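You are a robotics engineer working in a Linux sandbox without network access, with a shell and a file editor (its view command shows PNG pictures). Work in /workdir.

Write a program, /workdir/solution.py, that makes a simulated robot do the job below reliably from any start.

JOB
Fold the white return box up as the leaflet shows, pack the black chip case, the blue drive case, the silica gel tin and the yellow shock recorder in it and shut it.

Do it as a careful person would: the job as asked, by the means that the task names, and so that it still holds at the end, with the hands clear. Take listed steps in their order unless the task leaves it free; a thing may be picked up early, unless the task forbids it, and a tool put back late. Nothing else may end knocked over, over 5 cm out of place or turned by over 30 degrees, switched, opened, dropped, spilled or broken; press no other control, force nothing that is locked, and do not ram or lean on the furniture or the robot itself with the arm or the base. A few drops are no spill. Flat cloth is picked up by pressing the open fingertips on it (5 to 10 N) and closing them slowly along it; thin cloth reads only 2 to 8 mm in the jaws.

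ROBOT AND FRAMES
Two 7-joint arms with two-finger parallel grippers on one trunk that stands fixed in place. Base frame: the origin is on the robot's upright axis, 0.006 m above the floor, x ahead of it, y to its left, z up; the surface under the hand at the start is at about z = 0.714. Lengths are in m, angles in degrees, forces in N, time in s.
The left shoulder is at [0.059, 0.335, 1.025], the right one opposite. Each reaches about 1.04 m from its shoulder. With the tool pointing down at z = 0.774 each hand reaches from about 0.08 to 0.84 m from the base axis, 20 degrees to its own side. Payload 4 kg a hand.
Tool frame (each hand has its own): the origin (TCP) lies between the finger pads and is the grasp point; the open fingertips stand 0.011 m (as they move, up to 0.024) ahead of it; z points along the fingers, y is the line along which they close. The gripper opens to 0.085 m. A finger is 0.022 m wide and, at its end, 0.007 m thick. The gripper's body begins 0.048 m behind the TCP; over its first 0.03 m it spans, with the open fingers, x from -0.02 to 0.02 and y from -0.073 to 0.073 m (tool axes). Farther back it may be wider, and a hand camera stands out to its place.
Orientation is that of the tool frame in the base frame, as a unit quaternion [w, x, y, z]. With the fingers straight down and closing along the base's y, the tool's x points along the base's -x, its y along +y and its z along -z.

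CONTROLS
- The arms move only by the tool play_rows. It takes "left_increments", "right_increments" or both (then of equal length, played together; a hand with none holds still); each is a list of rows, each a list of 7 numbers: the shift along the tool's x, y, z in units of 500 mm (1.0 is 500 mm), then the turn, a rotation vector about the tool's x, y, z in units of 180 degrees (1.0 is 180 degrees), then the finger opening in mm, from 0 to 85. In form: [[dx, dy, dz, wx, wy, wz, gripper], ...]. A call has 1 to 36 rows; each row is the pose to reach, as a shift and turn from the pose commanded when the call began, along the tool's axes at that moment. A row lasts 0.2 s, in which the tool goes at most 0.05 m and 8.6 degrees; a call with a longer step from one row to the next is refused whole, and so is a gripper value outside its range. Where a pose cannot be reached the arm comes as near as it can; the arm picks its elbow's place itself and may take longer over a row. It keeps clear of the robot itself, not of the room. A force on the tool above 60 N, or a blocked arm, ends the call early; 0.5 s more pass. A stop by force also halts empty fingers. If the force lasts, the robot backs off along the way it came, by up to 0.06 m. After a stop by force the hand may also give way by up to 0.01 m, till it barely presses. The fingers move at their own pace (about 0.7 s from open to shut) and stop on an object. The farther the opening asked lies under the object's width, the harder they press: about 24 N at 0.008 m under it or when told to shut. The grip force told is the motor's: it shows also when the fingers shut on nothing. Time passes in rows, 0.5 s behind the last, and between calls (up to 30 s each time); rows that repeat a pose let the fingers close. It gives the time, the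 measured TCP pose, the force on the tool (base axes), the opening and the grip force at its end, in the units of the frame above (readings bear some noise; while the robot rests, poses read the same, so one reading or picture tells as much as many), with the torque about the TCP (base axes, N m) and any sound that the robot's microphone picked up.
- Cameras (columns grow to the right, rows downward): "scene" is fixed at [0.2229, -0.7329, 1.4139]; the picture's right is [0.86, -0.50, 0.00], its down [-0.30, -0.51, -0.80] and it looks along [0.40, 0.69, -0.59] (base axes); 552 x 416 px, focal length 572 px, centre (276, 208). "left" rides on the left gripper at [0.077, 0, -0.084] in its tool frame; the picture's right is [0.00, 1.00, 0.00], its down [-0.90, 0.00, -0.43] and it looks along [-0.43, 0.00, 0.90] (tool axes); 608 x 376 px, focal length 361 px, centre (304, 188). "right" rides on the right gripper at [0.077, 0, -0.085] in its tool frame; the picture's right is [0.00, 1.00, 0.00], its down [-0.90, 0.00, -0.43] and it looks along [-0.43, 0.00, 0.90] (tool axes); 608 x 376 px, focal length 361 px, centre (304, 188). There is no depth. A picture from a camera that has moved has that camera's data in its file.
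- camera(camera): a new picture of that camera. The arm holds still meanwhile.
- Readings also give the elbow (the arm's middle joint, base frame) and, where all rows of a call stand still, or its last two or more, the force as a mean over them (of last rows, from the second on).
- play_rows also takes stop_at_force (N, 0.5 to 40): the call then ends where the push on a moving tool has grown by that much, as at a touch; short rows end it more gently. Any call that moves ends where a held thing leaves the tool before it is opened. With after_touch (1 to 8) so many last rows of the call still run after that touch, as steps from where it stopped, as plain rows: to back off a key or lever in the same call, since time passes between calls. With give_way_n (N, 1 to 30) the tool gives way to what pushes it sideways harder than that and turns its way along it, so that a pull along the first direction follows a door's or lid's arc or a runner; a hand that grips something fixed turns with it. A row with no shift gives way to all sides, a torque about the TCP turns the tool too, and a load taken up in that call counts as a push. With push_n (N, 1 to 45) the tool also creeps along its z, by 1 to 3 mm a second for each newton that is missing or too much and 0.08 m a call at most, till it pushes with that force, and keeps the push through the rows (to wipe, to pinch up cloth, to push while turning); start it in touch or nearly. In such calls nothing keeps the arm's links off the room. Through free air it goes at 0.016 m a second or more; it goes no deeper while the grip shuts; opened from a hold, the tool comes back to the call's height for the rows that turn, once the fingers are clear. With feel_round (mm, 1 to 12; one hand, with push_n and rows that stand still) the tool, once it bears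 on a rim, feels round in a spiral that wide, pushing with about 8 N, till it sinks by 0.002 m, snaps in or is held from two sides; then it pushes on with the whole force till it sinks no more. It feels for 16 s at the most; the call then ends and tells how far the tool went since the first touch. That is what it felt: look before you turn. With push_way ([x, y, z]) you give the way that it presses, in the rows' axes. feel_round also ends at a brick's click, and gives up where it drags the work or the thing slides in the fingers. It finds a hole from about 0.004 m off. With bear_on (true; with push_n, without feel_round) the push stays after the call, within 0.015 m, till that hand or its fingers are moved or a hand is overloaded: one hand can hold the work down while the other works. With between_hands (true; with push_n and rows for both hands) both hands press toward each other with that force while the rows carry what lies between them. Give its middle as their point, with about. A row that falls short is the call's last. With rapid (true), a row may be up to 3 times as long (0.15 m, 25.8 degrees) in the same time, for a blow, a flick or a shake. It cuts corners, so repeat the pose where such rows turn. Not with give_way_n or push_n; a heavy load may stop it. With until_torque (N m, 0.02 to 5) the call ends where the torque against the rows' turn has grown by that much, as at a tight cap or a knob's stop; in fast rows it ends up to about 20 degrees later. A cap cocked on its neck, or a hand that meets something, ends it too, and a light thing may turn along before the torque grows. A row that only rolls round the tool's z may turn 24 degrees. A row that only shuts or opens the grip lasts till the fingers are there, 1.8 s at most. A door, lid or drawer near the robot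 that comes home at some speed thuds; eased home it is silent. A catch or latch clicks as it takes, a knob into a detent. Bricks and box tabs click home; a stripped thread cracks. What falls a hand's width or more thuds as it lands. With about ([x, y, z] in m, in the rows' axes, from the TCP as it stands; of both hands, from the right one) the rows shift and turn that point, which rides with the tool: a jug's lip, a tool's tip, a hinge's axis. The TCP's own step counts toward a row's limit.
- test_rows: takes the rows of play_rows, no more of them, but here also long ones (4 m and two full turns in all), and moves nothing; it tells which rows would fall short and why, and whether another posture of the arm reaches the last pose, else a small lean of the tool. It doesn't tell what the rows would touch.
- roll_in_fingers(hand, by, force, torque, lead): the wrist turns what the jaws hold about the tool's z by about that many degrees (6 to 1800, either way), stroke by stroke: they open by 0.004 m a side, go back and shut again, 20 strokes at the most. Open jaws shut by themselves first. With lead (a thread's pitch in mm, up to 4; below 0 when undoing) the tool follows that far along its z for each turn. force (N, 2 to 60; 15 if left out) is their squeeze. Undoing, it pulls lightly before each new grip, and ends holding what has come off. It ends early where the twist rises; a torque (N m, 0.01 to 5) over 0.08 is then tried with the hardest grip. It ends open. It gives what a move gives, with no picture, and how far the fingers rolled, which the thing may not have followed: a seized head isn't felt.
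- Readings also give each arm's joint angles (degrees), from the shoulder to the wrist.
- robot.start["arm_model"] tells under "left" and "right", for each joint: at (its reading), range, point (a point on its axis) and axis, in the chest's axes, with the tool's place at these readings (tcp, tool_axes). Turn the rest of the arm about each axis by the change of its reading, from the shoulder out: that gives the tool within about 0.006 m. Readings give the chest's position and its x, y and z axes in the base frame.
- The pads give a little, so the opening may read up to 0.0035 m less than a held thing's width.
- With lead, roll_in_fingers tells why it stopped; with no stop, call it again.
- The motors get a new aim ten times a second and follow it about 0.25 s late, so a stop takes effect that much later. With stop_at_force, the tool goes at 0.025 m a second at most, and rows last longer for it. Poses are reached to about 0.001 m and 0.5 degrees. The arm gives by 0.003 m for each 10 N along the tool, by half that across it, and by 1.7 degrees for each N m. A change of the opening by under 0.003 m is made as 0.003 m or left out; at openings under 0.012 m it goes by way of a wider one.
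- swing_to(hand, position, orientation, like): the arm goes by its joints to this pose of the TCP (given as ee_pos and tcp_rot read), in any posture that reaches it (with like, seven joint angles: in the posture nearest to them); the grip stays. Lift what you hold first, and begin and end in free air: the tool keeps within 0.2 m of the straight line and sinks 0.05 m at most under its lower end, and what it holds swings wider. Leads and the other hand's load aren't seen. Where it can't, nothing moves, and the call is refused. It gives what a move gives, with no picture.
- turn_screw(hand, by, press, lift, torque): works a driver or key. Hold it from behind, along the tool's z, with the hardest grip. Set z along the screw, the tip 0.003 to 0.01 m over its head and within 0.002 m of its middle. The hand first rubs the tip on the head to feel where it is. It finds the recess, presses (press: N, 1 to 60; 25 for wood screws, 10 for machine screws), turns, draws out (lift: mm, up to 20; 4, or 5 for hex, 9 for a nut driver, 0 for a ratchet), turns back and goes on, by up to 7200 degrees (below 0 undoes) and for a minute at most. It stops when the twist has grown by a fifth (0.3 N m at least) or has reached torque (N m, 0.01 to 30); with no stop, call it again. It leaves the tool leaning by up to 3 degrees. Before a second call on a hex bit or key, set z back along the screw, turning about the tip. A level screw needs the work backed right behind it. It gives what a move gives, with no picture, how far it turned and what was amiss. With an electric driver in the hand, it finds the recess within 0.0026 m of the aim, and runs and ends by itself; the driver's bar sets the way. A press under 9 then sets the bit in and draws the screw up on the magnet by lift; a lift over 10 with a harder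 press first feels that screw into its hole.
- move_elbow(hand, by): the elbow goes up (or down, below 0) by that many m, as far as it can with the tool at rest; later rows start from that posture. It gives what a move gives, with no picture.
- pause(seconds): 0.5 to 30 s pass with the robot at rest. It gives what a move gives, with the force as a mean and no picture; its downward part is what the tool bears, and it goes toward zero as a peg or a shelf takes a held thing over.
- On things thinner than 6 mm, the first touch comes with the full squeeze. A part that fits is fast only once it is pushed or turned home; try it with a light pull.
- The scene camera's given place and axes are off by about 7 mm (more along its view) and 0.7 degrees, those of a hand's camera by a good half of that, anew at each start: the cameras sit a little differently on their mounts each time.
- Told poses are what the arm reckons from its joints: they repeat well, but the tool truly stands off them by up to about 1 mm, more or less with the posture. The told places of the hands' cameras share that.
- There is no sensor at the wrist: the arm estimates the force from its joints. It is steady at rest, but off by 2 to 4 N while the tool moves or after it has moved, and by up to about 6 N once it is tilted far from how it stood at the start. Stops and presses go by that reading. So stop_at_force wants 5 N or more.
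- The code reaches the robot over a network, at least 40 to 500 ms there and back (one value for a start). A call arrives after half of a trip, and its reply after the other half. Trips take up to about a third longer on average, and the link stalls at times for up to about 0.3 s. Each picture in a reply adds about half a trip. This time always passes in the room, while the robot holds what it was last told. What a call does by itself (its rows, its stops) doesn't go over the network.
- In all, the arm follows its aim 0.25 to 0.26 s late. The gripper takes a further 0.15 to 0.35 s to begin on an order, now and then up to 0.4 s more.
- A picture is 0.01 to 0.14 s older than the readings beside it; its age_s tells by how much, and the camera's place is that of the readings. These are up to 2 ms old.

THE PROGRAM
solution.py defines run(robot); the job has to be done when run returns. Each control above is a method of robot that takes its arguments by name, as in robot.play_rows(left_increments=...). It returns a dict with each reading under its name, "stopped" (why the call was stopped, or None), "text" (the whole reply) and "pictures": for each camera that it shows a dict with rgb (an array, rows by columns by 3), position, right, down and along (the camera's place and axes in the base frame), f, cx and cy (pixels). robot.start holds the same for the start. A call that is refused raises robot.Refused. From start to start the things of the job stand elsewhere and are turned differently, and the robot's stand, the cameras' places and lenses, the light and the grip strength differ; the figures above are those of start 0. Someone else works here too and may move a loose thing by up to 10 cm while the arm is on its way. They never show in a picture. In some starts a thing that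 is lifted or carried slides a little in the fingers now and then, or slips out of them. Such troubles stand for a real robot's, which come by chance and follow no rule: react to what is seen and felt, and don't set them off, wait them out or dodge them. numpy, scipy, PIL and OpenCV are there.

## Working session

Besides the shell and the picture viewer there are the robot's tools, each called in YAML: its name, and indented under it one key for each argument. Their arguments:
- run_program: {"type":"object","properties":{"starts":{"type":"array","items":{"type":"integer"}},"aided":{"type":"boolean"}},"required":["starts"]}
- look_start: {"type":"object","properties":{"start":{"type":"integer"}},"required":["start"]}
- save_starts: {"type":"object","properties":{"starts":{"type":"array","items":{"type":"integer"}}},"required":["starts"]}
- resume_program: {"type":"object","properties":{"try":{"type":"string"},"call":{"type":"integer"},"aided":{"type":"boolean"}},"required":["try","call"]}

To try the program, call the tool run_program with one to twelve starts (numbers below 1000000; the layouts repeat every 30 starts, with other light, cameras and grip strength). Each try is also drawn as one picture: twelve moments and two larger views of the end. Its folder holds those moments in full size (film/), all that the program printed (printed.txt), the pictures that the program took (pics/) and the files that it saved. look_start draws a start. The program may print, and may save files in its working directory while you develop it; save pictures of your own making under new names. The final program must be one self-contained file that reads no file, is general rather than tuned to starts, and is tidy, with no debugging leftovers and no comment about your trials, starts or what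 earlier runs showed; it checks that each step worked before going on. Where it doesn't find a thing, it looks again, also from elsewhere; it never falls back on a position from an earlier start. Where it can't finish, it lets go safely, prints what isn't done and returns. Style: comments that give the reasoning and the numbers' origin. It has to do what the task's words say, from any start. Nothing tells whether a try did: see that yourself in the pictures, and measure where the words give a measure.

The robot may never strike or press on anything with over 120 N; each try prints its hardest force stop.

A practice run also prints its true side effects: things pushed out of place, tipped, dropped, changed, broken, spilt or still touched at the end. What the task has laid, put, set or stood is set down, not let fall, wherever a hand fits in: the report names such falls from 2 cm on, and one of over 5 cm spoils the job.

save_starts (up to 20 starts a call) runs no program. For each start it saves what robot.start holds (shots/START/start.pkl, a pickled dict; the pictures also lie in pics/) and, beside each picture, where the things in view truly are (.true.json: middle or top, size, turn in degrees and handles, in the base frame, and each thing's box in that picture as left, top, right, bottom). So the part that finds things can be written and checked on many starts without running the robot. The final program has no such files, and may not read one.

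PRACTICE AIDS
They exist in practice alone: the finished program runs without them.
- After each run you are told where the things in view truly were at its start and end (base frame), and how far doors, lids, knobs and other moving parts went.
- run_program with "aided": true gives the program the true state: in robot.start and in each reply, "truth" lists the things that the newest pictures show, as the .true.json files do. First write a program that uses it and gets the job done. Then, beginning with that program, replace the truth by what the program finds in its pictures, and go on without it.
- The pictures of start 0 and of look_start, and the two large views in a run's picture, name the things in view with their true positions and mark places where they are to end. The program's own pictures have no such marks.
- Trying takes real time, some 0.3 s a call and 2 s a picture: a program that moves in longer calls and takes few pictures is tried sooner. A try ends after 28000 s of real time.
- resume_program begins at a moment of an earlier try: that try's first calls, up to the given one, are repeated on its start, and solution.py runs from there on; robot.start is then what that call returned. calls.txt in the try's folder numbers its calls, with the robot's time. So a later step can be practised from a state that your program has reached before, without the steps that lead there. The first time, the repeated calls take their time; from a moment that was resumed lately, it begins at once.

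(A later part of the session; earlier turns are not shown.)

View /workdir/runs/066_start20/film.png

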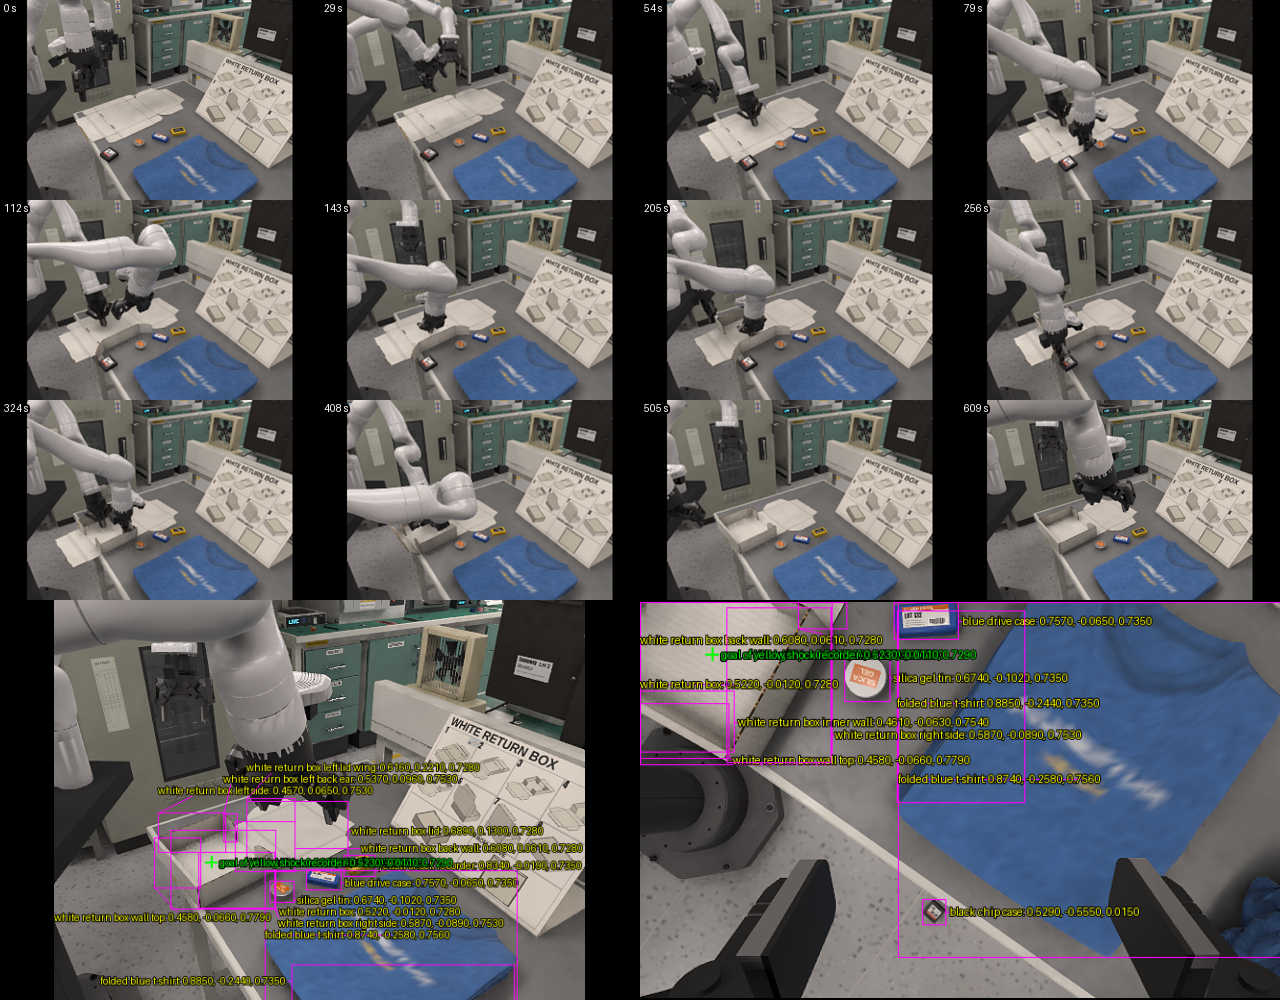

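```bash
cd /workdir; sed -n 17,137p runs/066_start20/log.txt | cut -c1-200
```

```text
== 2 folding the right side t=34.1
  43s r[-274 -110 229] F[1 -2 -0] g85 L[-12 -15]c51 
  46s l[40 -1 20] F[3 -1 -0] g0.0 L[0 24]c-90 
  48s l[40 1 5] F[-1 2 12] g0.0 L[-0 24]c-90 
  49s l[40 1 4] F[3 10 28] g0.0 L[-1 24]c-90 
  50s l[40 0 5] F[8 5 30] g0.0 L[-2 25]c-91 
  51s l[40 0 5] F[8 5 35] g0.0 L[-2 25]c-90 
  54s l[-69 -66 7] F[8 6 24] g0.0 L[-2 25]c-90 x=531 y=9 
  56s l[40 1 14] F[1 -1 -0] g0.0 L[-2 25]c-90 x=529 y=7 
  60s l[77 261 217] F[2 -2 0] g0.0 L[12 15]c-129 
  61s r[-239 -136 230] F[1 -2 0] g85 L[-12 -16]c51 
  65s l[1 31 20] F[0 -0 0] g0.0 L[0 24]c-90 
  67s l[-0 32 7] F[-1 5 13] g0.0 L[-0 24]c-90 
  68s l[-0 31 6] F[-1 14 32] g0.0 L[-1 24]c-90 
  69s l[-0 31 6] F[-1 11 33] g0.0 L[-1 25]c-90 
  70s l[-0 31 7] F[1 9 37] g0.0 L[-1 25]c-90 
  74s r[0 -170 179] F[-1 -0 1] g85 L[0 -29]c90 
  74s pic7 right 
  LOOK True sup 0.95 err [-1.1 -1.2 -0.4 -0.1] RBE 5/0! RFE 2/0 RS 0/0 0.8s
  79s r[-19 -145 13] F[1 -1 0] g30 L[-0 -10]c0 x=531 
  87s r[-20 -145 6] F[1 -1 2] g30 L[0 -10]c-0 RS=11 
  89s r[-20 -133 4] F[2 -14 4] g33 L[-0 -9]c-0 
  94s r[-20 -57 25] F[-6 -10 17] g34 L[0 -9]c-0 RFE=-20 RS=145 RBE=-20 
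  104s RFE=-70 RS=158 RBE=-70 
  107s r[-20 -115 68] F[0 -1 -0] g30 L[0 -10]c0 RFE=-39 RS=94 RBE=-39 
  112s r[1 -170 179] F[-0 -1 1] g85 L[0 -29]c90 
  112s pic8 right 
  LOOK True sup 0.98 err [-1.8 -1.4 -0.4 -0.2] RBE -36/-39 RFE -41/-39 RS 94/94 0.9s
== 3 folding the left side t=111.8
  117s r[-248 -128 230] F[0 -1 1] g85 L[-13 -15]c50 
  119s l[-11 28 15] F[1 -1 -2] g0.0 L[-0 25]c-92 
  122s l[77 263 218] F[3 -0 -0] g0.0 L[13 15]c-130 
  126s l[40 -0 20] F[2 -2 0] g0.0 L[0 24]c-90 
  128s l[40 0 7] F[-0 4 14] g0.0 L[-0 24]c-90 
  129s l[40 0 7] F[3 8 28] g0.0 L[-1 25]c-90 
  130s l[40 0 7] F[8 6 34] g0.0 L[-1 25]c-90 
  131s l[40 0 7] F[8 3 34] g0.0 L[-1 25]c-90 
  132s l[23 -3 7] F[9 3 23] g0.0 L[-1 25]c-90 x=521 y=-7 
  134s l[40 1 14] F[3 0 -2] g0.0 L[-1 25]c-90 x=519 
  137s l[85 257 218] F[2 -0 -2] g0.0 L[13 15]c-130 
  139s l[86 256 217] F[2 -0 -2] g0.0 L[13 15]c-130 
  143s r[1 -31 20] F[0 -3 1] g0.0 L[0 -24]c90 
  145s r[-0 -32 7] F[-5 -2 14] g0.0 L[-0 -24]c90 
  146s r[-0 -32 7] F[-6 -8 30] g0.0 L[-1 -23]c90 
  147s r[-0 -32 7] F[-1 -10 36] g0.0 L[-1 -23]c90 
  150s l[-0 171 179] F[1 1 -0] g85 L[0 29]c-90 
  150s pic9 left 
  LOOK True sup 0.98 err [-1.8 -1.9 -0.2 -0.1] LBE 4/0 LFE 2/0 LS 0/0 0.9s
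  155s l[-0 146 12] F[2 -1 -0] g30 L[-0 10]c0 
  163s l[0 145 6] F[2 -0 -1] g30 L[0 10]c0 x=521 y=-10 LS=10 
  166s l[1 130 3] F[2 15 10] g34 L[0 9]c0 LS=8 
  171s l[1 50 24] F[1 10 18] g33 L[0 9]c0 LS=149 LFE=-34 LBE=-33 
  181s LS=158 LFE=-70 LBE=-70 
  184s l[1 116 69] F[1 0 -2] g30 L[0 10]c0 LS=94 LFE=-39 LBE=-39 
  187s l[1 171 180] F[2 -1 -1] g85 L[-0 30]c-90 
  187s pic10 left 
  LOOK True sup 0.97 err [-1.7 -2.0 -0.2 0.4] LBE -36/-39 LFE -41/-39 LS 94/94 1.0s
== 4 folding the left ears t=187.4
  193s l[-105 154 13] F[2 0 1] g0.0 L[-1 2]c0 
  197s l[-49 72 15] F[1 -1 2] g0.0 L[-1 3]c-0 LS=85 LFE=154 
  202s 
  205s l[-114 63 70] F[1 -0 -0] g0.0 L[-1 3]c-0 LFE=90 
  208s l[110 150 15] F[1 -1 0] g0.0 L[1 3]c-0 
  212s l[46 74 14] F[2 -2 -1] g0.0 L[1 3]c0 LBE=160 
  218s 
  220s l[114 62 69] F[2 -0 -1] g0.0 L[1 3]c0 yaw=41 LBE=94 
  224s l[-0 131 35] F[1 -1 0] g0.0 L[0 0]c0 
  226s l[0 132 35] F[1 -2 -1] g0.0 L[-0 0]c-0 LS=92 
  230s l[-0 171 180] F[1 -1 -2] g85 L[-0 29]c-90 
  230s pic11 left 
  LOOK True sup 0.88 err [-2.0 -1.8 -0.2 -0.3] LBE 91/94 LFE 91/90 LS 92/92 0.9s
== 5 folding the right ears t=230.3
  234s r[0 -30 14] F[-0 -1 0] g0.0 L[-2 -23]c89 x=518 
  238s r[-239 -127 217] F[0 -1 -1] g0.0 L[-13 -15]c49 
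  240s l[-0 31 19] F[-1 -1 -0] g0.0 L[-0 24]c-90 
  241s l[1 32 7] F[1 4 15] g0.0 L[-0 24]c-90 
  242s l[1 32 7] F[-1 4 28] g0.0 L[-0 25]c-90 
  244s l[1 32 7] F[-2 3 33] g0.0 L[-0 25]c-90 
  244s l[1 32 7] F[-1 2 35] g0.0 L[-0 26]c-90 
  248s r[-0 -170 180] F[0 -2 0] g85 L[0 -30]c90 
  248s pic12 right 
  LOOK True sup 0.97 err [-1.0 -1.5 -0.2 0.4] RBE -36/-39 RFE -41/-39 RS 94/94 0.9s
  253s r[-104 -155 17] F[-2 -1 9] g0.0 L[-1 -2]c-0 
FAILED fold_ears right something is under the right hand
  255s l[2 31 7] F[0 -1 2] g0.0 L[-0 25]c-90 r[-104 -155 17] F[-2 -1 10] g0.0 L[-1 -2]c-0 
  256s l[1 58 61] F[3 -1 -2] g0.0 L[-0 25]c-90 
  258s r[-105 -157 74] F[1 -0 1] g0.0 L[-1 -2]c-0 
  261s l[90 254 217] F[1 -1 0] g0.0 L[13 15]c-131 
  264s r[-237 -130 214] F[1 -1 -1] g0.0 L[-13 -15]c50 
== 5 folding the right ears t=264.2
  266s r[-238 -128 217] F[0 -1 0] g0.0 L[-13 -15]c49 
  270s l[40 1 19] F[0 -0 -1] g0.0 L[0 24]c-90 
  271s l[40 -0 7] F[1 6 14] g0.0 L[-0 24]c-90 
  272s l[41 -1 7] F[-1 12 30] g0.0 L[-0 24]c-90 
  273s l[41 -1 7] F[-1 9 31] g0.0 L[-0 25]c-90 
  274s l[41 -1 7] F[0 9 34] g0.0 L[-0 25]c-90 
  275s l[42 -8 7] F[0 11 22] g0.0 L[-0 24]c-90 x=524 y=-15 
  277s l[41 -1 15] F[2 -1 -1] g0.0 L[-0 24]c-90 
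  280s l[85 258 217] F[0 -2 0] g0.0 L[13 15]c-130 
  282s r[-240 -126 217] F[-0 -1 1] g0.0 L[-13 -15]c49 
  286s l[-1 31 20] F[-0 -1 -1] g0.0 L[0 24]c-90 
  287s l[0 32 7] F[1 4 12] g0.0 L[0 24]c-90 
  289s l[0 32 7] F[-1 7 29] g0.0 L[-0 25]c-90 
  290s l[0 32 7] F[-1 2 30] g0.0 L[-0 26]c-90 
  290s l[0 32 7] F[-1 2 35] g0.0 L[-0 26]c-90 
  294s r[-0 -168 178] F[1 -1 0] g85 L[0 -29]c90 
  294s pic13 right 
  LOOK True sup 0.97 err [-1.6 -1.3 -0.2 -0.4] RBE -36/-39 RFE -41/-39 RS 94/94 0.9s
  299s r[-104 -154 17] F[-0 -1 8] g0.0 L[-2 -3]c0 
  303s r[-50 -71 12] F[-1 -1 4] g0.0 L[-1 -3]c-0 RFE=164 RS=92  heard: thud, thud
  308s 
  312s r[-114 -64 66] F[1 -0 1] g0.0 L[-0 -3]c-0 RFE=99 
  315s r[110 -151 9] F[0 -0 1] g0.0 L[-6 -10]c-1 
  319s r[47 -70 14] F[2 -1 2] g0.0 L[-6 -10]c-1 RFE=96 RS=89 RBE=166 
  324s 
  327s r[114 -64 69] F[-0 -0 0] g0.0 L[-6 -10]c-1 RS=87 RBE=98 
  329s r[-1 -132 34] F[1 -1 1] g0.0 L[-0 -0]c-0 
  332s r[0 -132 34] F[1 -1 1] g0.0 L[0 0]c0 x=526 RS=92 
  336s r[0 -169 179] F[-1 -2 0] g85 L[0 -30]c90 
  336s pic14 right 
  LOOK True sup 0.96 err [-2.0 -1.7 -0.2 0.5] RBE 95/98 RFE 97/96 RS 93/92 0.9s
```

View /workdir/runs/066_start11/film.png

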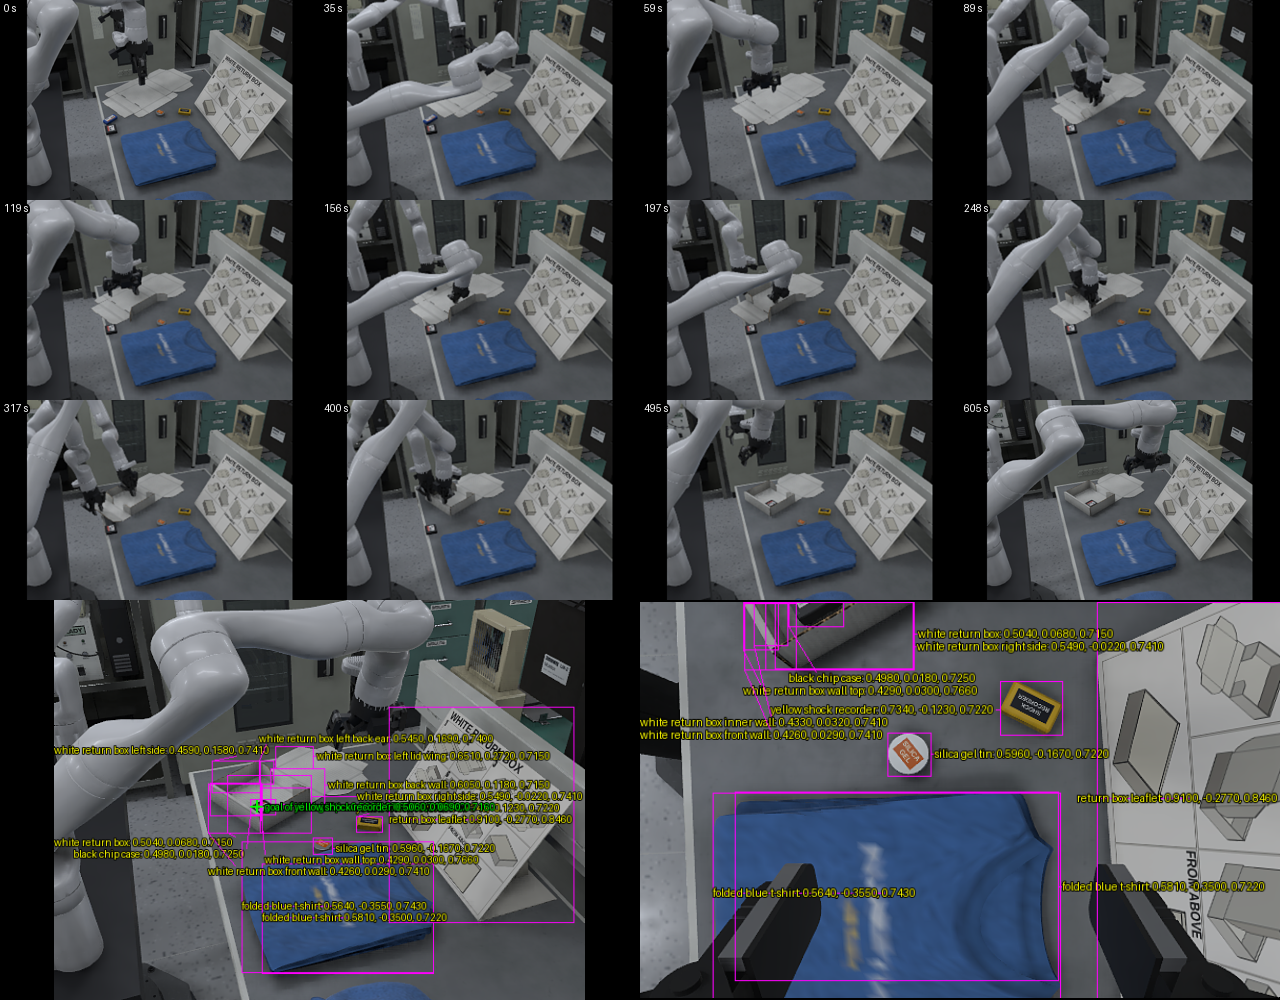

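```bash
cd /workdir; cat src/g_pack.py; cat tmp/q2.py; ls dev; cat dev/build.sh
```

```text
# -------------------------------------------------------------------- packing
# The flap will sweep down to x = -60 and the wings to y = 92, so the parts keep inside that.

SPOTS = grid([-28, 38], [-39, 39], [CARD])
OVER_THE_WALLS = 66 * Z
Way = namedtuple('Way', 'cost hand pick put')


def gripping(foot, closing, lean, width):
    """The hand round a part, closing along that heading and leaning across it."""
    camera = turn(Z, closing) @ Y
    R = tool(camera, lean * camera)
    return Pose(foot + 12 * level(R[:, 2]) + (2.5 + dip(R)) * Z - tip_ahead(width) * R[:, 2], R, width)


def in_box(bench, name):
    return (abs(bench.box.to_box(bench.parts[name].at)[:2]) < [HALF_X - 10, HALF_Y - 10]).all()


def ways_to_pack(bench, name, spot):
    """The ways to take the part and set it down at that spot, best first."""
    def cost(hand, pose, play):
        return strain(hand, wrist_of(pose)) * 2 + bench.crowding(opened(pose, min(pose.grip + play, OPEN)), name)

    part, sighting, box = PARTS[name], bench.parts[name], bench.box
    foot = level(sighting.at) + (box['z'] + CARD * in_box(bench, name)) * Z
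    ways = []
    for hand in HANDS:
        for across, lean in grid(range(0, 360, 30 if part.round else 90), [0, -12, 12, -24, 24, -36]):
            pick = gripping(foot, sighting.yaw + across, lean, part.width if across % 180 else part.length)
            if stretch(hand, pick) > REACH - 15:
                continue
            picking = cost(hand, pick, 20) + abs(lean) / 6 + excess(pick.grip - 51) / 3 + 3 * (hand == 'left')
            for closing in range(0, 360, 90):
                put = gripping(box.to_base(spot), box['yaw'] + closing, lean, pick.grip)
                lengthwise = (closing - across) % 180 == 0
                rolls = [lean_and_roll(hand, pose)[1] for pose in (pick, put)]
                ways.append(Way(picking + cost(hand, put, 8) + abs(rolls[1] - rolls[0]) / 60
                                + excess(np.abs(rolls).max() - 100) / 20
                                + lengthwise * excess(part.length - 51) * (1 if spot[0] < 0 else 0.2),
                                hand, pick, put))
    return sorted(ways, key=lambda way: way.cost)


def plan_packing(bench, name):
    """The ways to pack this part at the spot that leaves the best ones for the others."""
    waiting = [other for other in bench.parts if other not in bench.packed]
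    free = [k for k in range(len(SPOTS)) if k not in bench.packed.values()]
    ways = [[ways_to_pack(bench, other, SPOTS[k]) for k in free] for other in waiting]
    _, choices = linear_sum_assignment([[each[0].cost if each else 1000 for each in row] for row in ways])
    choice = choices[waiting.index(name)]
    if not ways[waiting.index(name)][choice]:
        raise Failed(f'the {name} is out of reach')
    return free[choice], ways[waiting.index(name)][choice]


def survey(bench, name):
    """Looks at the box and the parts from high up, and from elsewhere until that part is seen."""
    last_seen = level(bench.box.to_box(bench.parts[name].at)) if name in bench.parts else -200 * Y
    for hand, target in (('right', 0.8 * last_seen), ('left', vec(0, -40, 0)), ('right', vec(-150, -150, 0)),
                         ('right', vec(120, -200, 0)), ('right', vec(0, -320, 0))):
        bench.park(OTHER[hand])
        known, view = bench.box, bench.view(hand, target, 430 * Z)
        moved = not bench.locate([view]) or np.linalg.norm(bench.box.place - known.place) > 7
        if moved:
            bench.look(hand, 0 * X, 300 * Z)
        else:
            bench.box = known   # the near view that this came from is the more exact one
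        if name in bench.note_parts([view]):
            return
    raise Failed(f'the {name} is not found')


def look_at_part(bench, hand, name, foot):
    """Finds the part near that place and tells how far off it lies.

    It looks from where the hand is, and then from beside there, since a label may glare.
    """
    here = bench.arms.aim[hand]
    for aside in (0, 50, -50):
        if aside:
            bench.arms.move({hand: [shifted(here, 20 * Z), shifted(here, 20 * Z + aside * here.R[:, 1])]})
        sighting = find_part(PARTS[name], [bench.picture(hand)], foot + PART_HEIGHT * Z, 90)
        if aside:
            bench.arms.move({hand: [shifted(here, 20 * Z), here]})
        if sighting:
            bench.parts[name] = sighting
            return level(sighting.at - foot)
    raise Failed(f'the {name} is not where it should be')


def pack(bench, name):
    """Carries the part just over the walls and sets it down on the box's floor."""
    def plan(way):
        pick, put, shut = way.pick, way.put, way.pick.grip - 8
        swing = lean_and_roll(hand, put)[1] - lean_and_roll(hand, pick)[1]
        wide = opened(pick, min(pick.grip + 20, OPEN))
        return [[shifted(wide, OVER_THE_WALLS)], [wide], [pick],
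                [Pose(pick.tcp + t * level(put.tcp - pick.tcp) + OVER_THE_WALLS, turn(Z, t * swing) @ pick.R, shut)
                 for t in np.linspace(0, 1, 5)], [opened(put, shut)]]

    arms = bench.arms
    survey(bench, name)
    spot, ways = plan_packing(bench, name)
    hand, planned = ways[0].hand, bench.parts[name]
    bench.park(OTHER[hand])
    _, (wide,), (pick,), carry, down = bench.approach(hand, [plan(way) for way in ways[:20] if way.hand == hand])
    off = look_at_part(bench, hand, name, planned.at - PART_HEIGHT * Z)
    turned = not PARTS[name].round and abs(wrap(bench.parts[name].yaw - planned.yaw, 180)) > 10
    if np.linalg.norm(off) > 10 or turned:
        raise Failed(f'the {name} has been moved')
    arms.move({hand: [shifted(wide, off + 25 * Z), shifted(wide, off)]}, 14)
    arms.grip(hand, carry[0].grip)
    if not -5 < arms.at[hand].grip - pick.grip < 4:
        raise Failed(f'the {name} is not in the jaws')
    try:
        arms.move({hand: carry}, 30, carrying=True)
        arms.move({hand: [shifted(down[0], 12 * Z), shifted(down[0], 6 * Z)] + down}, 20, carrying=True)
    except Failed:
        if arms.holds(hand):
            up = shifted(arms.aim[hand], (carry[0].tcp - arms.aim[hand].tcp) * Z)
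            arms.move({hand: [up, carry[0], opened(pick, carry[0].grip)]}, 12)
        raise
    arms.grip(hand, pick.grip + 8)
    arms.move({hand: [shifted(arms.aim[hand], 90 * Z)]}, 25)
    if np.linalg.norm(look_at_part(bench, hand, name, bench.box.to_base(SPOTS[spot]))) > 10:
        raise Failed(f'the {name} is not in its place')
    bench.packed[name] = spot


import sys,os
os.chdir('/workdir'); exec(open('solution.py').read()); exec(open(f'runs/{sys.argv[1]}/state{sys.argv[2]}.txt').read()); os.chdir('tmp')
bench=b=rich(pickle.loads(zlib.decompress(base64.b64decode(RESUME[3]))))
build.sh
c1.py
dry.py
e1.py
e10.py
e11.py
e12.py
e13.py
e14.py
e15.py
e16.py
e17.py
e18.py
e19.py
e2.py
e20.py
e21.py
e22.py
e23.py
e3.py
e4.py
e5.py
e6.py
e7.py
e8.py
e9.py
ed.py
hooks.py
lay.py
lib0.py
mont.py
ortho.py
prim.py
relook.py
rl.sh
show.py
st.sh
t1.py
t2.py
t3.py
t4.py
t5.py
t6.py
t7.py
t8.py
t9.py
top.py
vt.py
#!/bin/bash
# build.sh STOP MAXFAIL [try step]
cd /workdir
( cat src/*.py; echo "STOP=${1:-99}; MAXFAIL=${2:-99}"; [ -n "$3" ] && cat runs/$3/state$4.txt; cat dev/hooks.py ) > solution.py
python3 -m pyflakes solution.py 2>/dev/null | grep -v RESUME; python3 -c "exec(open('solution.py').read())"
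if [ -n "$3" ]; then python3 - <<P
exec(open('runs/$3/state$4.txt').read()); print(RESUME[:3])
L=open('runs/$3/calls.txt').read().split('\n')
print([l for l in L if len(l.split())>2 and abs(float(l.split()[1])-RESUME[1])<3])
P
fi
```

```bash
cd /workdir; cat src/h_lid.py
```

```text
# -------------------------------------------------------------------- the lid

UPRIGHT = (72, 18)      # back wall and lid while the wings are bent
SPRUNG_BACK = {'back wall': 42, 'lid': 10}
TUCKED, FLUSH = 76, 87  # the lid's angles from which on the flap is inside, and the lid level
LID_AT_REST = {'back wall': (0, 80), 'lid': (0, 20)}
# How the right hand holds the front wall: the side that its camera is on, and its lean.
FOR_SLIDING = [(Y, 20), (-Y, 20), (Y, 0), (-Y, 0)]
CLEAR_OF_LID = [(-Y, 38), (-Y, 28)]


def on_lid(wall, lid, distance, y=0, inward=0):
    """A point on the lid, or that far off it, with the back wall and the lid at these angles."""
    return (vec(HALF_X, y, CARD / 2) + BACK_WALL * arc(X, wall) + distance * arc(X, wall + lid)
            + inward * arc(X, wall + lid + 90))


def lid_angles(box):
    return vec(box['back wall'], box['lid'])


def pinch(bench, hand, thickness):
    """Shuts the jaws on card of that thickness."""
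    bench.arms.grip(hand, 0)
    if not -2.2 < bench.arms.at[hand].grip - thickness < 5:
        raise Failed(f'the {hand} jaws have missed the card')


def let_off(bench, hand):
    bench.arms.grip(hand, 26)
    bench.arms.move({hand: [backed(bench.arms.aim[hand], 60)]}, 25)


def grip_front(bench, stances):
    """The right jaws take the front wall, in the first of the stances that they can."""
    grips = [opened(bench.box.pose(vec(-EAR_X, -68, 36), tool(camera, -lean * Y)), 36) for camera, lean in stances]
    _, grip = bench.approach('right', [[[backed(grip, 70)], [grip]] for grip in grips])
    bench.arms.move({'right': grip}, 18)
    pinch(bench, 'right', 10)


def take_tray(bench, stances):
    """Unless the right jaws have the front wall already, looks where it is and takes it."""
    if not bench.arms.holds('right'):
        bench.park('left')
        bench.look('right', vec(0, -20, 0), vec(-30, -20, 300), LID_AT_REST)
        grip_front(bench, stances)


def slide_tray(bench, wrists):
    """Slides the tray by its front wall to where the wrists can get to these points of the box frame."""
    box, grip = bench.box, bench.arms.aim['right']
    tip, R = box.to_box(tip_of(grip)), box.R.T @ grip.R
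    wrists = {**wrists, 'right': wrists.get('right', []) + [box.to_box(wrist_of(grip))]}
    places = box.place + grid(steps(-180, 180, 15), steps(-180, 180, 15), steps(-66, 42, 6))
    # Outside 5 to 25 degrees the hands' last joints come near their ends.
    costs = bench.cost_of_places(places, wrists, 20) + excess(abs(places[:, 2] - 15) - 10) / 2
    for place in places[np.argsort(costs)[:200:10]]:
        way = [box.but(dict(zip(('x', 'y', 'yaw'), box.place + t * (place - box.place))))
               for t in np.linspace(0, 1, 16)]
        path = [between.pose(tip, R) for between in way]
        if bench.arms.can('right', path):
            bench.arms.move({'right': path}, 10)
            bench.box = way[-1]
            break
    if not bench.arms.holds('right'):
        raise Failed('the tray has slipped out of the jaws')


def look_at_lid(bench, *also):
    bench.look('left', vec(90, 30, 40), vec(-90, 110, 330), LID_AT_REST, *({name: (0, 110)} for name in also))


def raise_lid(bench):
    """Tips the tray so that a finger gets under the lid, and holds the back wall upright for 10 s."""
    def tipped(angle, press=0):
        edge, R = box.to_base((-88, 0, 0)), turn(box.R @ Y, -angle)
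        return Pose(edge + R @ (grip.tcp - edge) - press * Z, R @ grip.R, 0)

    def plans():
        # The finger bears on the left wing, so near its crease that this doesn't bend.
        lift = [on_lid(a, 0, np.interp(a, [20, 90], [88, 110]), np.interp(a, [20, 70], [122, 112]),
                       np.interp(a, [20, 90], [-25, -8.5])) for a in steps(24, 90, 6)]
        lift += [on_lid(90, a, 110, 112, -8.5) for a in steps(7, 28, 7)]
        ease = [on_lid(a, (a - 50) * 0.7, 110, np.interp(a, [62, 86], [135, 114]), -12) for a in steps(86, 62, 4)]
        for lean in (0, -12, -24):
            yield [[box.pose(point, tool(-Y, 30 * Y + lean * X)) for point in path] for path in (
                [(225, 168, 12)], [(225, 130, 12)], [(225, 122, 25)], lift, ease + [ease[-1] + vec(10, 70, 0)])]

    arms = bench.arms
    bench.parts.clear()
    take_tray(bench, FOR_SLIDING)
    slide_tray(bench, {'left': [(225, 297, 301), (45, 280, 450)]})
    look_at_lid(bench)
    box, grip = bench.box, arms.aim['right']
    if box['back wall'] > 30:
        return
    _, under, take, lift, ease = bench.approach('left', plans())
    arms.move({'right': [tipped(a) for a in steps(2, 10, 2)]})
    arms.move({'left': under}, 15)
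    arms.move({'left': take, 'right': [tipped(0, 7)]}, 3)
    arms.move({'left': lift})
    arms.wait(10)
    arms.move({'left': ease})
    arms.move({'right': [grip]}, 4)
    box.update(SPRUNG_BACK)
    look_at_lid(bench)
    bench.expect('back wall', 30, 70)


def wing_grip(box, hand, angle, grip=0, lid=UPRIGHT, distance=127, beyond=32):
    """The hand over a wing at that angle, leaning out along it so as to clear the flap."""
    side = SIDE[hand] * Y
    R = turn(Y, (90 - sum(lid)) * sin(angle)) @ turn(Z, SIDE[hand] * angle)
    return opened(box.pose(on_lid(*lid, distance) + WING_Y * side + beyond * R @ side,
                           R @ tool(-side, 25 * side)), grip)


def flap_grip(box, angle, grip=0, lid=UPRIGHT):
    """The hand over the flap at that angle, its fingertips 10 mm from the crease."""
    along = sum(lid) + angle
    return opened(box.pose(on_lid(*lid, LID, 35) + 10 * arc(X, along), tool(-Y, (90 - along) * X)), grip)


def stand_lid(bench):
    """The left jaws take the left wing and stand the lid upright by it.

    A flat wing leans too far back to be pinched, so the rear pad pushes it upright first.
    """
    arms, box = bench.arms, bench.box
    wing, rest, shares = box['left wing'], lid_angles(box), np.linspace(0, 1, 10)
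    flat = wing < 40
    grip, distance = (70, 108) if flat else (50, 127)
    start = [wing_grip(box, 'left', wing, grip, rest, distance, beyond) for beyond in (90, 32)]
    stand = [wing_grip(box, 'left', wing, 0, rest + t * (UPRIGHT - rest), distance) for t in shares]
    upright = wing_grip(box, 'left', wing)
    bench.approach('left', [[start, stand, [wing_grip(box, 'left', a) for a in steps(wing, 156, 7)]]])
    arms.move({'left': start}, 20)
    if flat:
        arms.move({'left': [opened(shifted(pose, -7 * box.R @ X), 70 - 56 * t)
                            for pose, t in zip(stand + [upright], [*shares, 1])]})
        arms.move({'left': [upright]}, 3)
    else:
        pinch(bench, 'left', CARD)
        arms.move({'left': stand})
    pinch(bench, 'left', CARD)
    box['back wall'], box['lid'] = UPRIGHT


def bend_wings_and_flap(bench):
    """Stands the lid upright, and bends each wing and then the flap in the jaws."""
    def roll(hand, first, last):
        return [wing_grip(box, hand, a) for a in np.linspace(first, last, 13)]

    def leave_wing(hand):
        """Creases have some 8 degrees of friction: let go from the bent side, a wing stays square."""
        arms.grip(hand, 24)
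        arms.move({hand: [wing_grip(box, hand, 100, 24, distance=160, beyond=75)]})
        box[hand + ' wing'] = 91

    arms, again = bench.arms, not bench.arms.holds('right')
    if again:
        bench.box.update(SPRUNG_BACK)
    take_tray(bench, FOR_SLIDING)
    slide_tray(bench, {'left': [(184, 270, 420), (13, -57, 480), (-136, 35, 247), (92, 141, 347)],
                       'right': [(-83, -281, 291), (87, -270, 483), (13, 57, 480), (-227, 0, 360)]})
    look_at_lid(bench, *('left wing', 'right wing', 'flap') * again)
    stand_lid(bench)
    let_off(bench, 'right')
    box = bench.box
    _, straddle, _ = bench.approach('right', [[
        [wing_grip(box, 'right', box['right wing'], 50, distance=170, beyond=70)],
        [wing_grip(box, 'right', box['right wing'], 50)], roll('right', box['right wing'], 156)]])
    arms.move({'right': straddle}, 20)
    pinch(bench, 'right', CARD)
    # Past 70 degrees the hands would meet, so they go on in turn.
    arms.move({hand: roll(hand, box[hand + ' wing'], 70) for hand in HANDS})
    for hand, back in (('right', 70), ('left', 100)):
        arms.move({hand: roll(hand, 70, 156)})
        arms.wait(15)
        arms.move({hand: roll(hand, 156, back)})
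    leave_wing('left')

    flap = box['flap']
    over_flap = flap_grip(box, flap, 60)
    _, straddle = bench.approach('left', [[[backed(over_flap, 65)], [over_flap]]])
    arms.move({'left': straddle}, 20)
    pinch(bench, 'left', CARD)
    arms.move({'right': roll('right', 70, 100)})
    leave_wing('right')
    bench.look('right', vec(-20, -20, 30), vec(-80, -70, 300))
    grip_front(bench, CLEAR_OF_LID)
    # With the lid leaning back, the hand can bend the flap that far and still point downward.
    box, leaning = bench.box, vec(48, 12)
    arms.move({'left': [flap_grip(box, flap + t * (60 - flap), 0, UPRIGHT + t * (leaning - UPRIGHT)) for t in np.linspace(0.1, 1, 12)]
               + [flap_grip(box, a, 0, leaning) for a in steps(67, 109, 7)]})
    arms.wait(10)
    arms.move({'left': [flap_grip(box, a, 0, leaning) for a in steps(102, 63, 7)]})
    let_off(bench, 'left')
    box.update({'back wall': 46, 'lid': 11, 'flap': 63})
    look_at_lid(bench, 'flap')
    bench.expect('flap', 50, 100)


def lower_lid(bench):
    """The left finger swings the lid forward, till the flap hangs just over the front wall."""
    def behind(wall, lid, gap=0, y=78):
        return bench.box.pose(on_lid(wall, lid, 60, y, -8.5 - gap), tool(-Y, 45 * Y))

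    arms, rest = bench.arms, lid_angles(bench.box)
    arms.move({'right': [shifted(arms.aim['right'], -6 * Z)]}, 3)
    _, push = bench.approach('left', [[
        [behind(*rest, 22, 150)],
        [behind(*(rest + t * ((90, 25) - rest)), excess(22 - 44 * t)) for t in np.linspace(0, 1, 10)]
        + [behind(90, a) for a in steps(30, 45, 5)]]])
    arms.move({'left': push})
    let_off(bench, 'right')
    arms.move({'left': [behind(90, a) for a in steps(45, 66, 5)]})
    bench.box.update({'back wall': 90, 'lid': 62})
    bench.look('right', vec(-30, -20, 50), vec(-110, -130, 250), {'lid': (40, 85)})
    arms.move({'left': [behind(90, 70)]}, 4)


def look_at_top(bench):
    """How far the lid is shut.  It isn't, whatever the fit says, while it leaves parts in view."""
    bench.park('left')
    bench.look('right', vec(20, 0, 50), vec(-50, -90, 310), {'back wall': (28, 88), 'lid': (0, 96)})
    if bench.box['lid'] > TUCKED and len(bench.note_parts([bench.picture('right')])) > 1:
        raise Failed('the lid is not made out')
    return bench.box['lid']


def press_lid(bench):
    """Presses a lid whose flap is tucked in down to 4 mm under the walls' tops."""
    above, down = bench.approach('right', [[[bench.box.pose(vec(-50, 0, z), tool(camera)) for z in (110, 50)]]
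                                           for camera in (-Y, Y)])[0]
    bench.arms.move({'right': [down]}, 5)
    bench.arms.wait(15)
    bench.arms.move({'right': [above]}, 8)


def tuck_flap(bench):
    """Tucks the flap in behind the front wall and presses the lid down flush.

    One right fingertip bends the flap in and draws it down, while the left
    hand backs the box.  Then the right hand rocks about that fingertip, so
    that the other one comes down on the lid.
    """
    def tucking(point, lean):
        return box.pose(point, tool(camera, -lean * X), 50, -25 * camera[1])

    def on_flap(lid, flap):
        return on_lid(90, lid, LID) + 24 * arc(X, 90 + lid + flap) + CARD / 2 * arc(X, lid + flap)

    def backing(x, z=44):
        return box.pose(vec(x + FINGER_THICKNESS, 0, z), tool(-Y, 25 * Y))

    arms, box, camera = bench.arms, bench.box, -Y
    # Lid, flap, and how far each hand aims past its place to make up for the arms' give.
    stages = ((69, 72, 1), (70, 82, 2), (71, 92, 3), (71, 100, 4), (75, 100, 4), (79, 100, 4), (80.5, 98, 4))
    _, touch, tuck = bench.approach('right', [[
        [tucking(on_flap(67, 63) + 50 * Z, 30)], [tucking(on_flap(68, 63), 30)],
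        [tucking(on_flap(lid, flap) + give * X, 30) for lid, flap, give in stages]]])
    arms.move({'right': touch}, 10)
    arms.move({'left': [shifted(arms.aim['left'], box.R @ vec(5, 0, 25))]}, 8)
    arms.move({'left': [backing(110, 100), backing(110)]})
    arms.move({'left': [backing(92)]}, 5)
    arms.move({'right': tuck[:4], 'left': [backing(92 - give) for *_, give in stages[:4]]}, 3)
    arms.move({'right': tuck[4:], 'left': [backing(92 - give) for *_, give in stages[4:]]}, 3)
    rocks = ((22, 4), (16, 2), (10, 0), (5, -2), (0, -4), (-4, -4))
    pivot = vec(on_flap(80.5, 98)[0], 0, 57)
    arms.move({'right': [tucking(pivot + give * X, lean) for lean, give in rocks],
               'left': [backing(92 - excess(give)) for _, give in rocks]}, 3)
    arms.wait(5)
    arms.move({'right': [shifted(arms.aim['right'], 25 * Z)], 'left': [backing(110)]}, 5)
    box.update({'back wall': 89, 'lid': 91, 'flap': 88})


def shut_lid(bench):
    if not bench.arms.holds('right') and look_at_top(bench) < TUCKED:
        grip_front(bench, CLEAR_OF_LID)
    if bench.arms.holds('right'):
        lower_lid(bench)
        tuck_flap(bench)
    elif bench.box['lid'] < FLUSH:
        press_lid(bench)
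    if look_at_top(bench) < FLUSH:
        raise Failed('the lid has not stayed shut')
```

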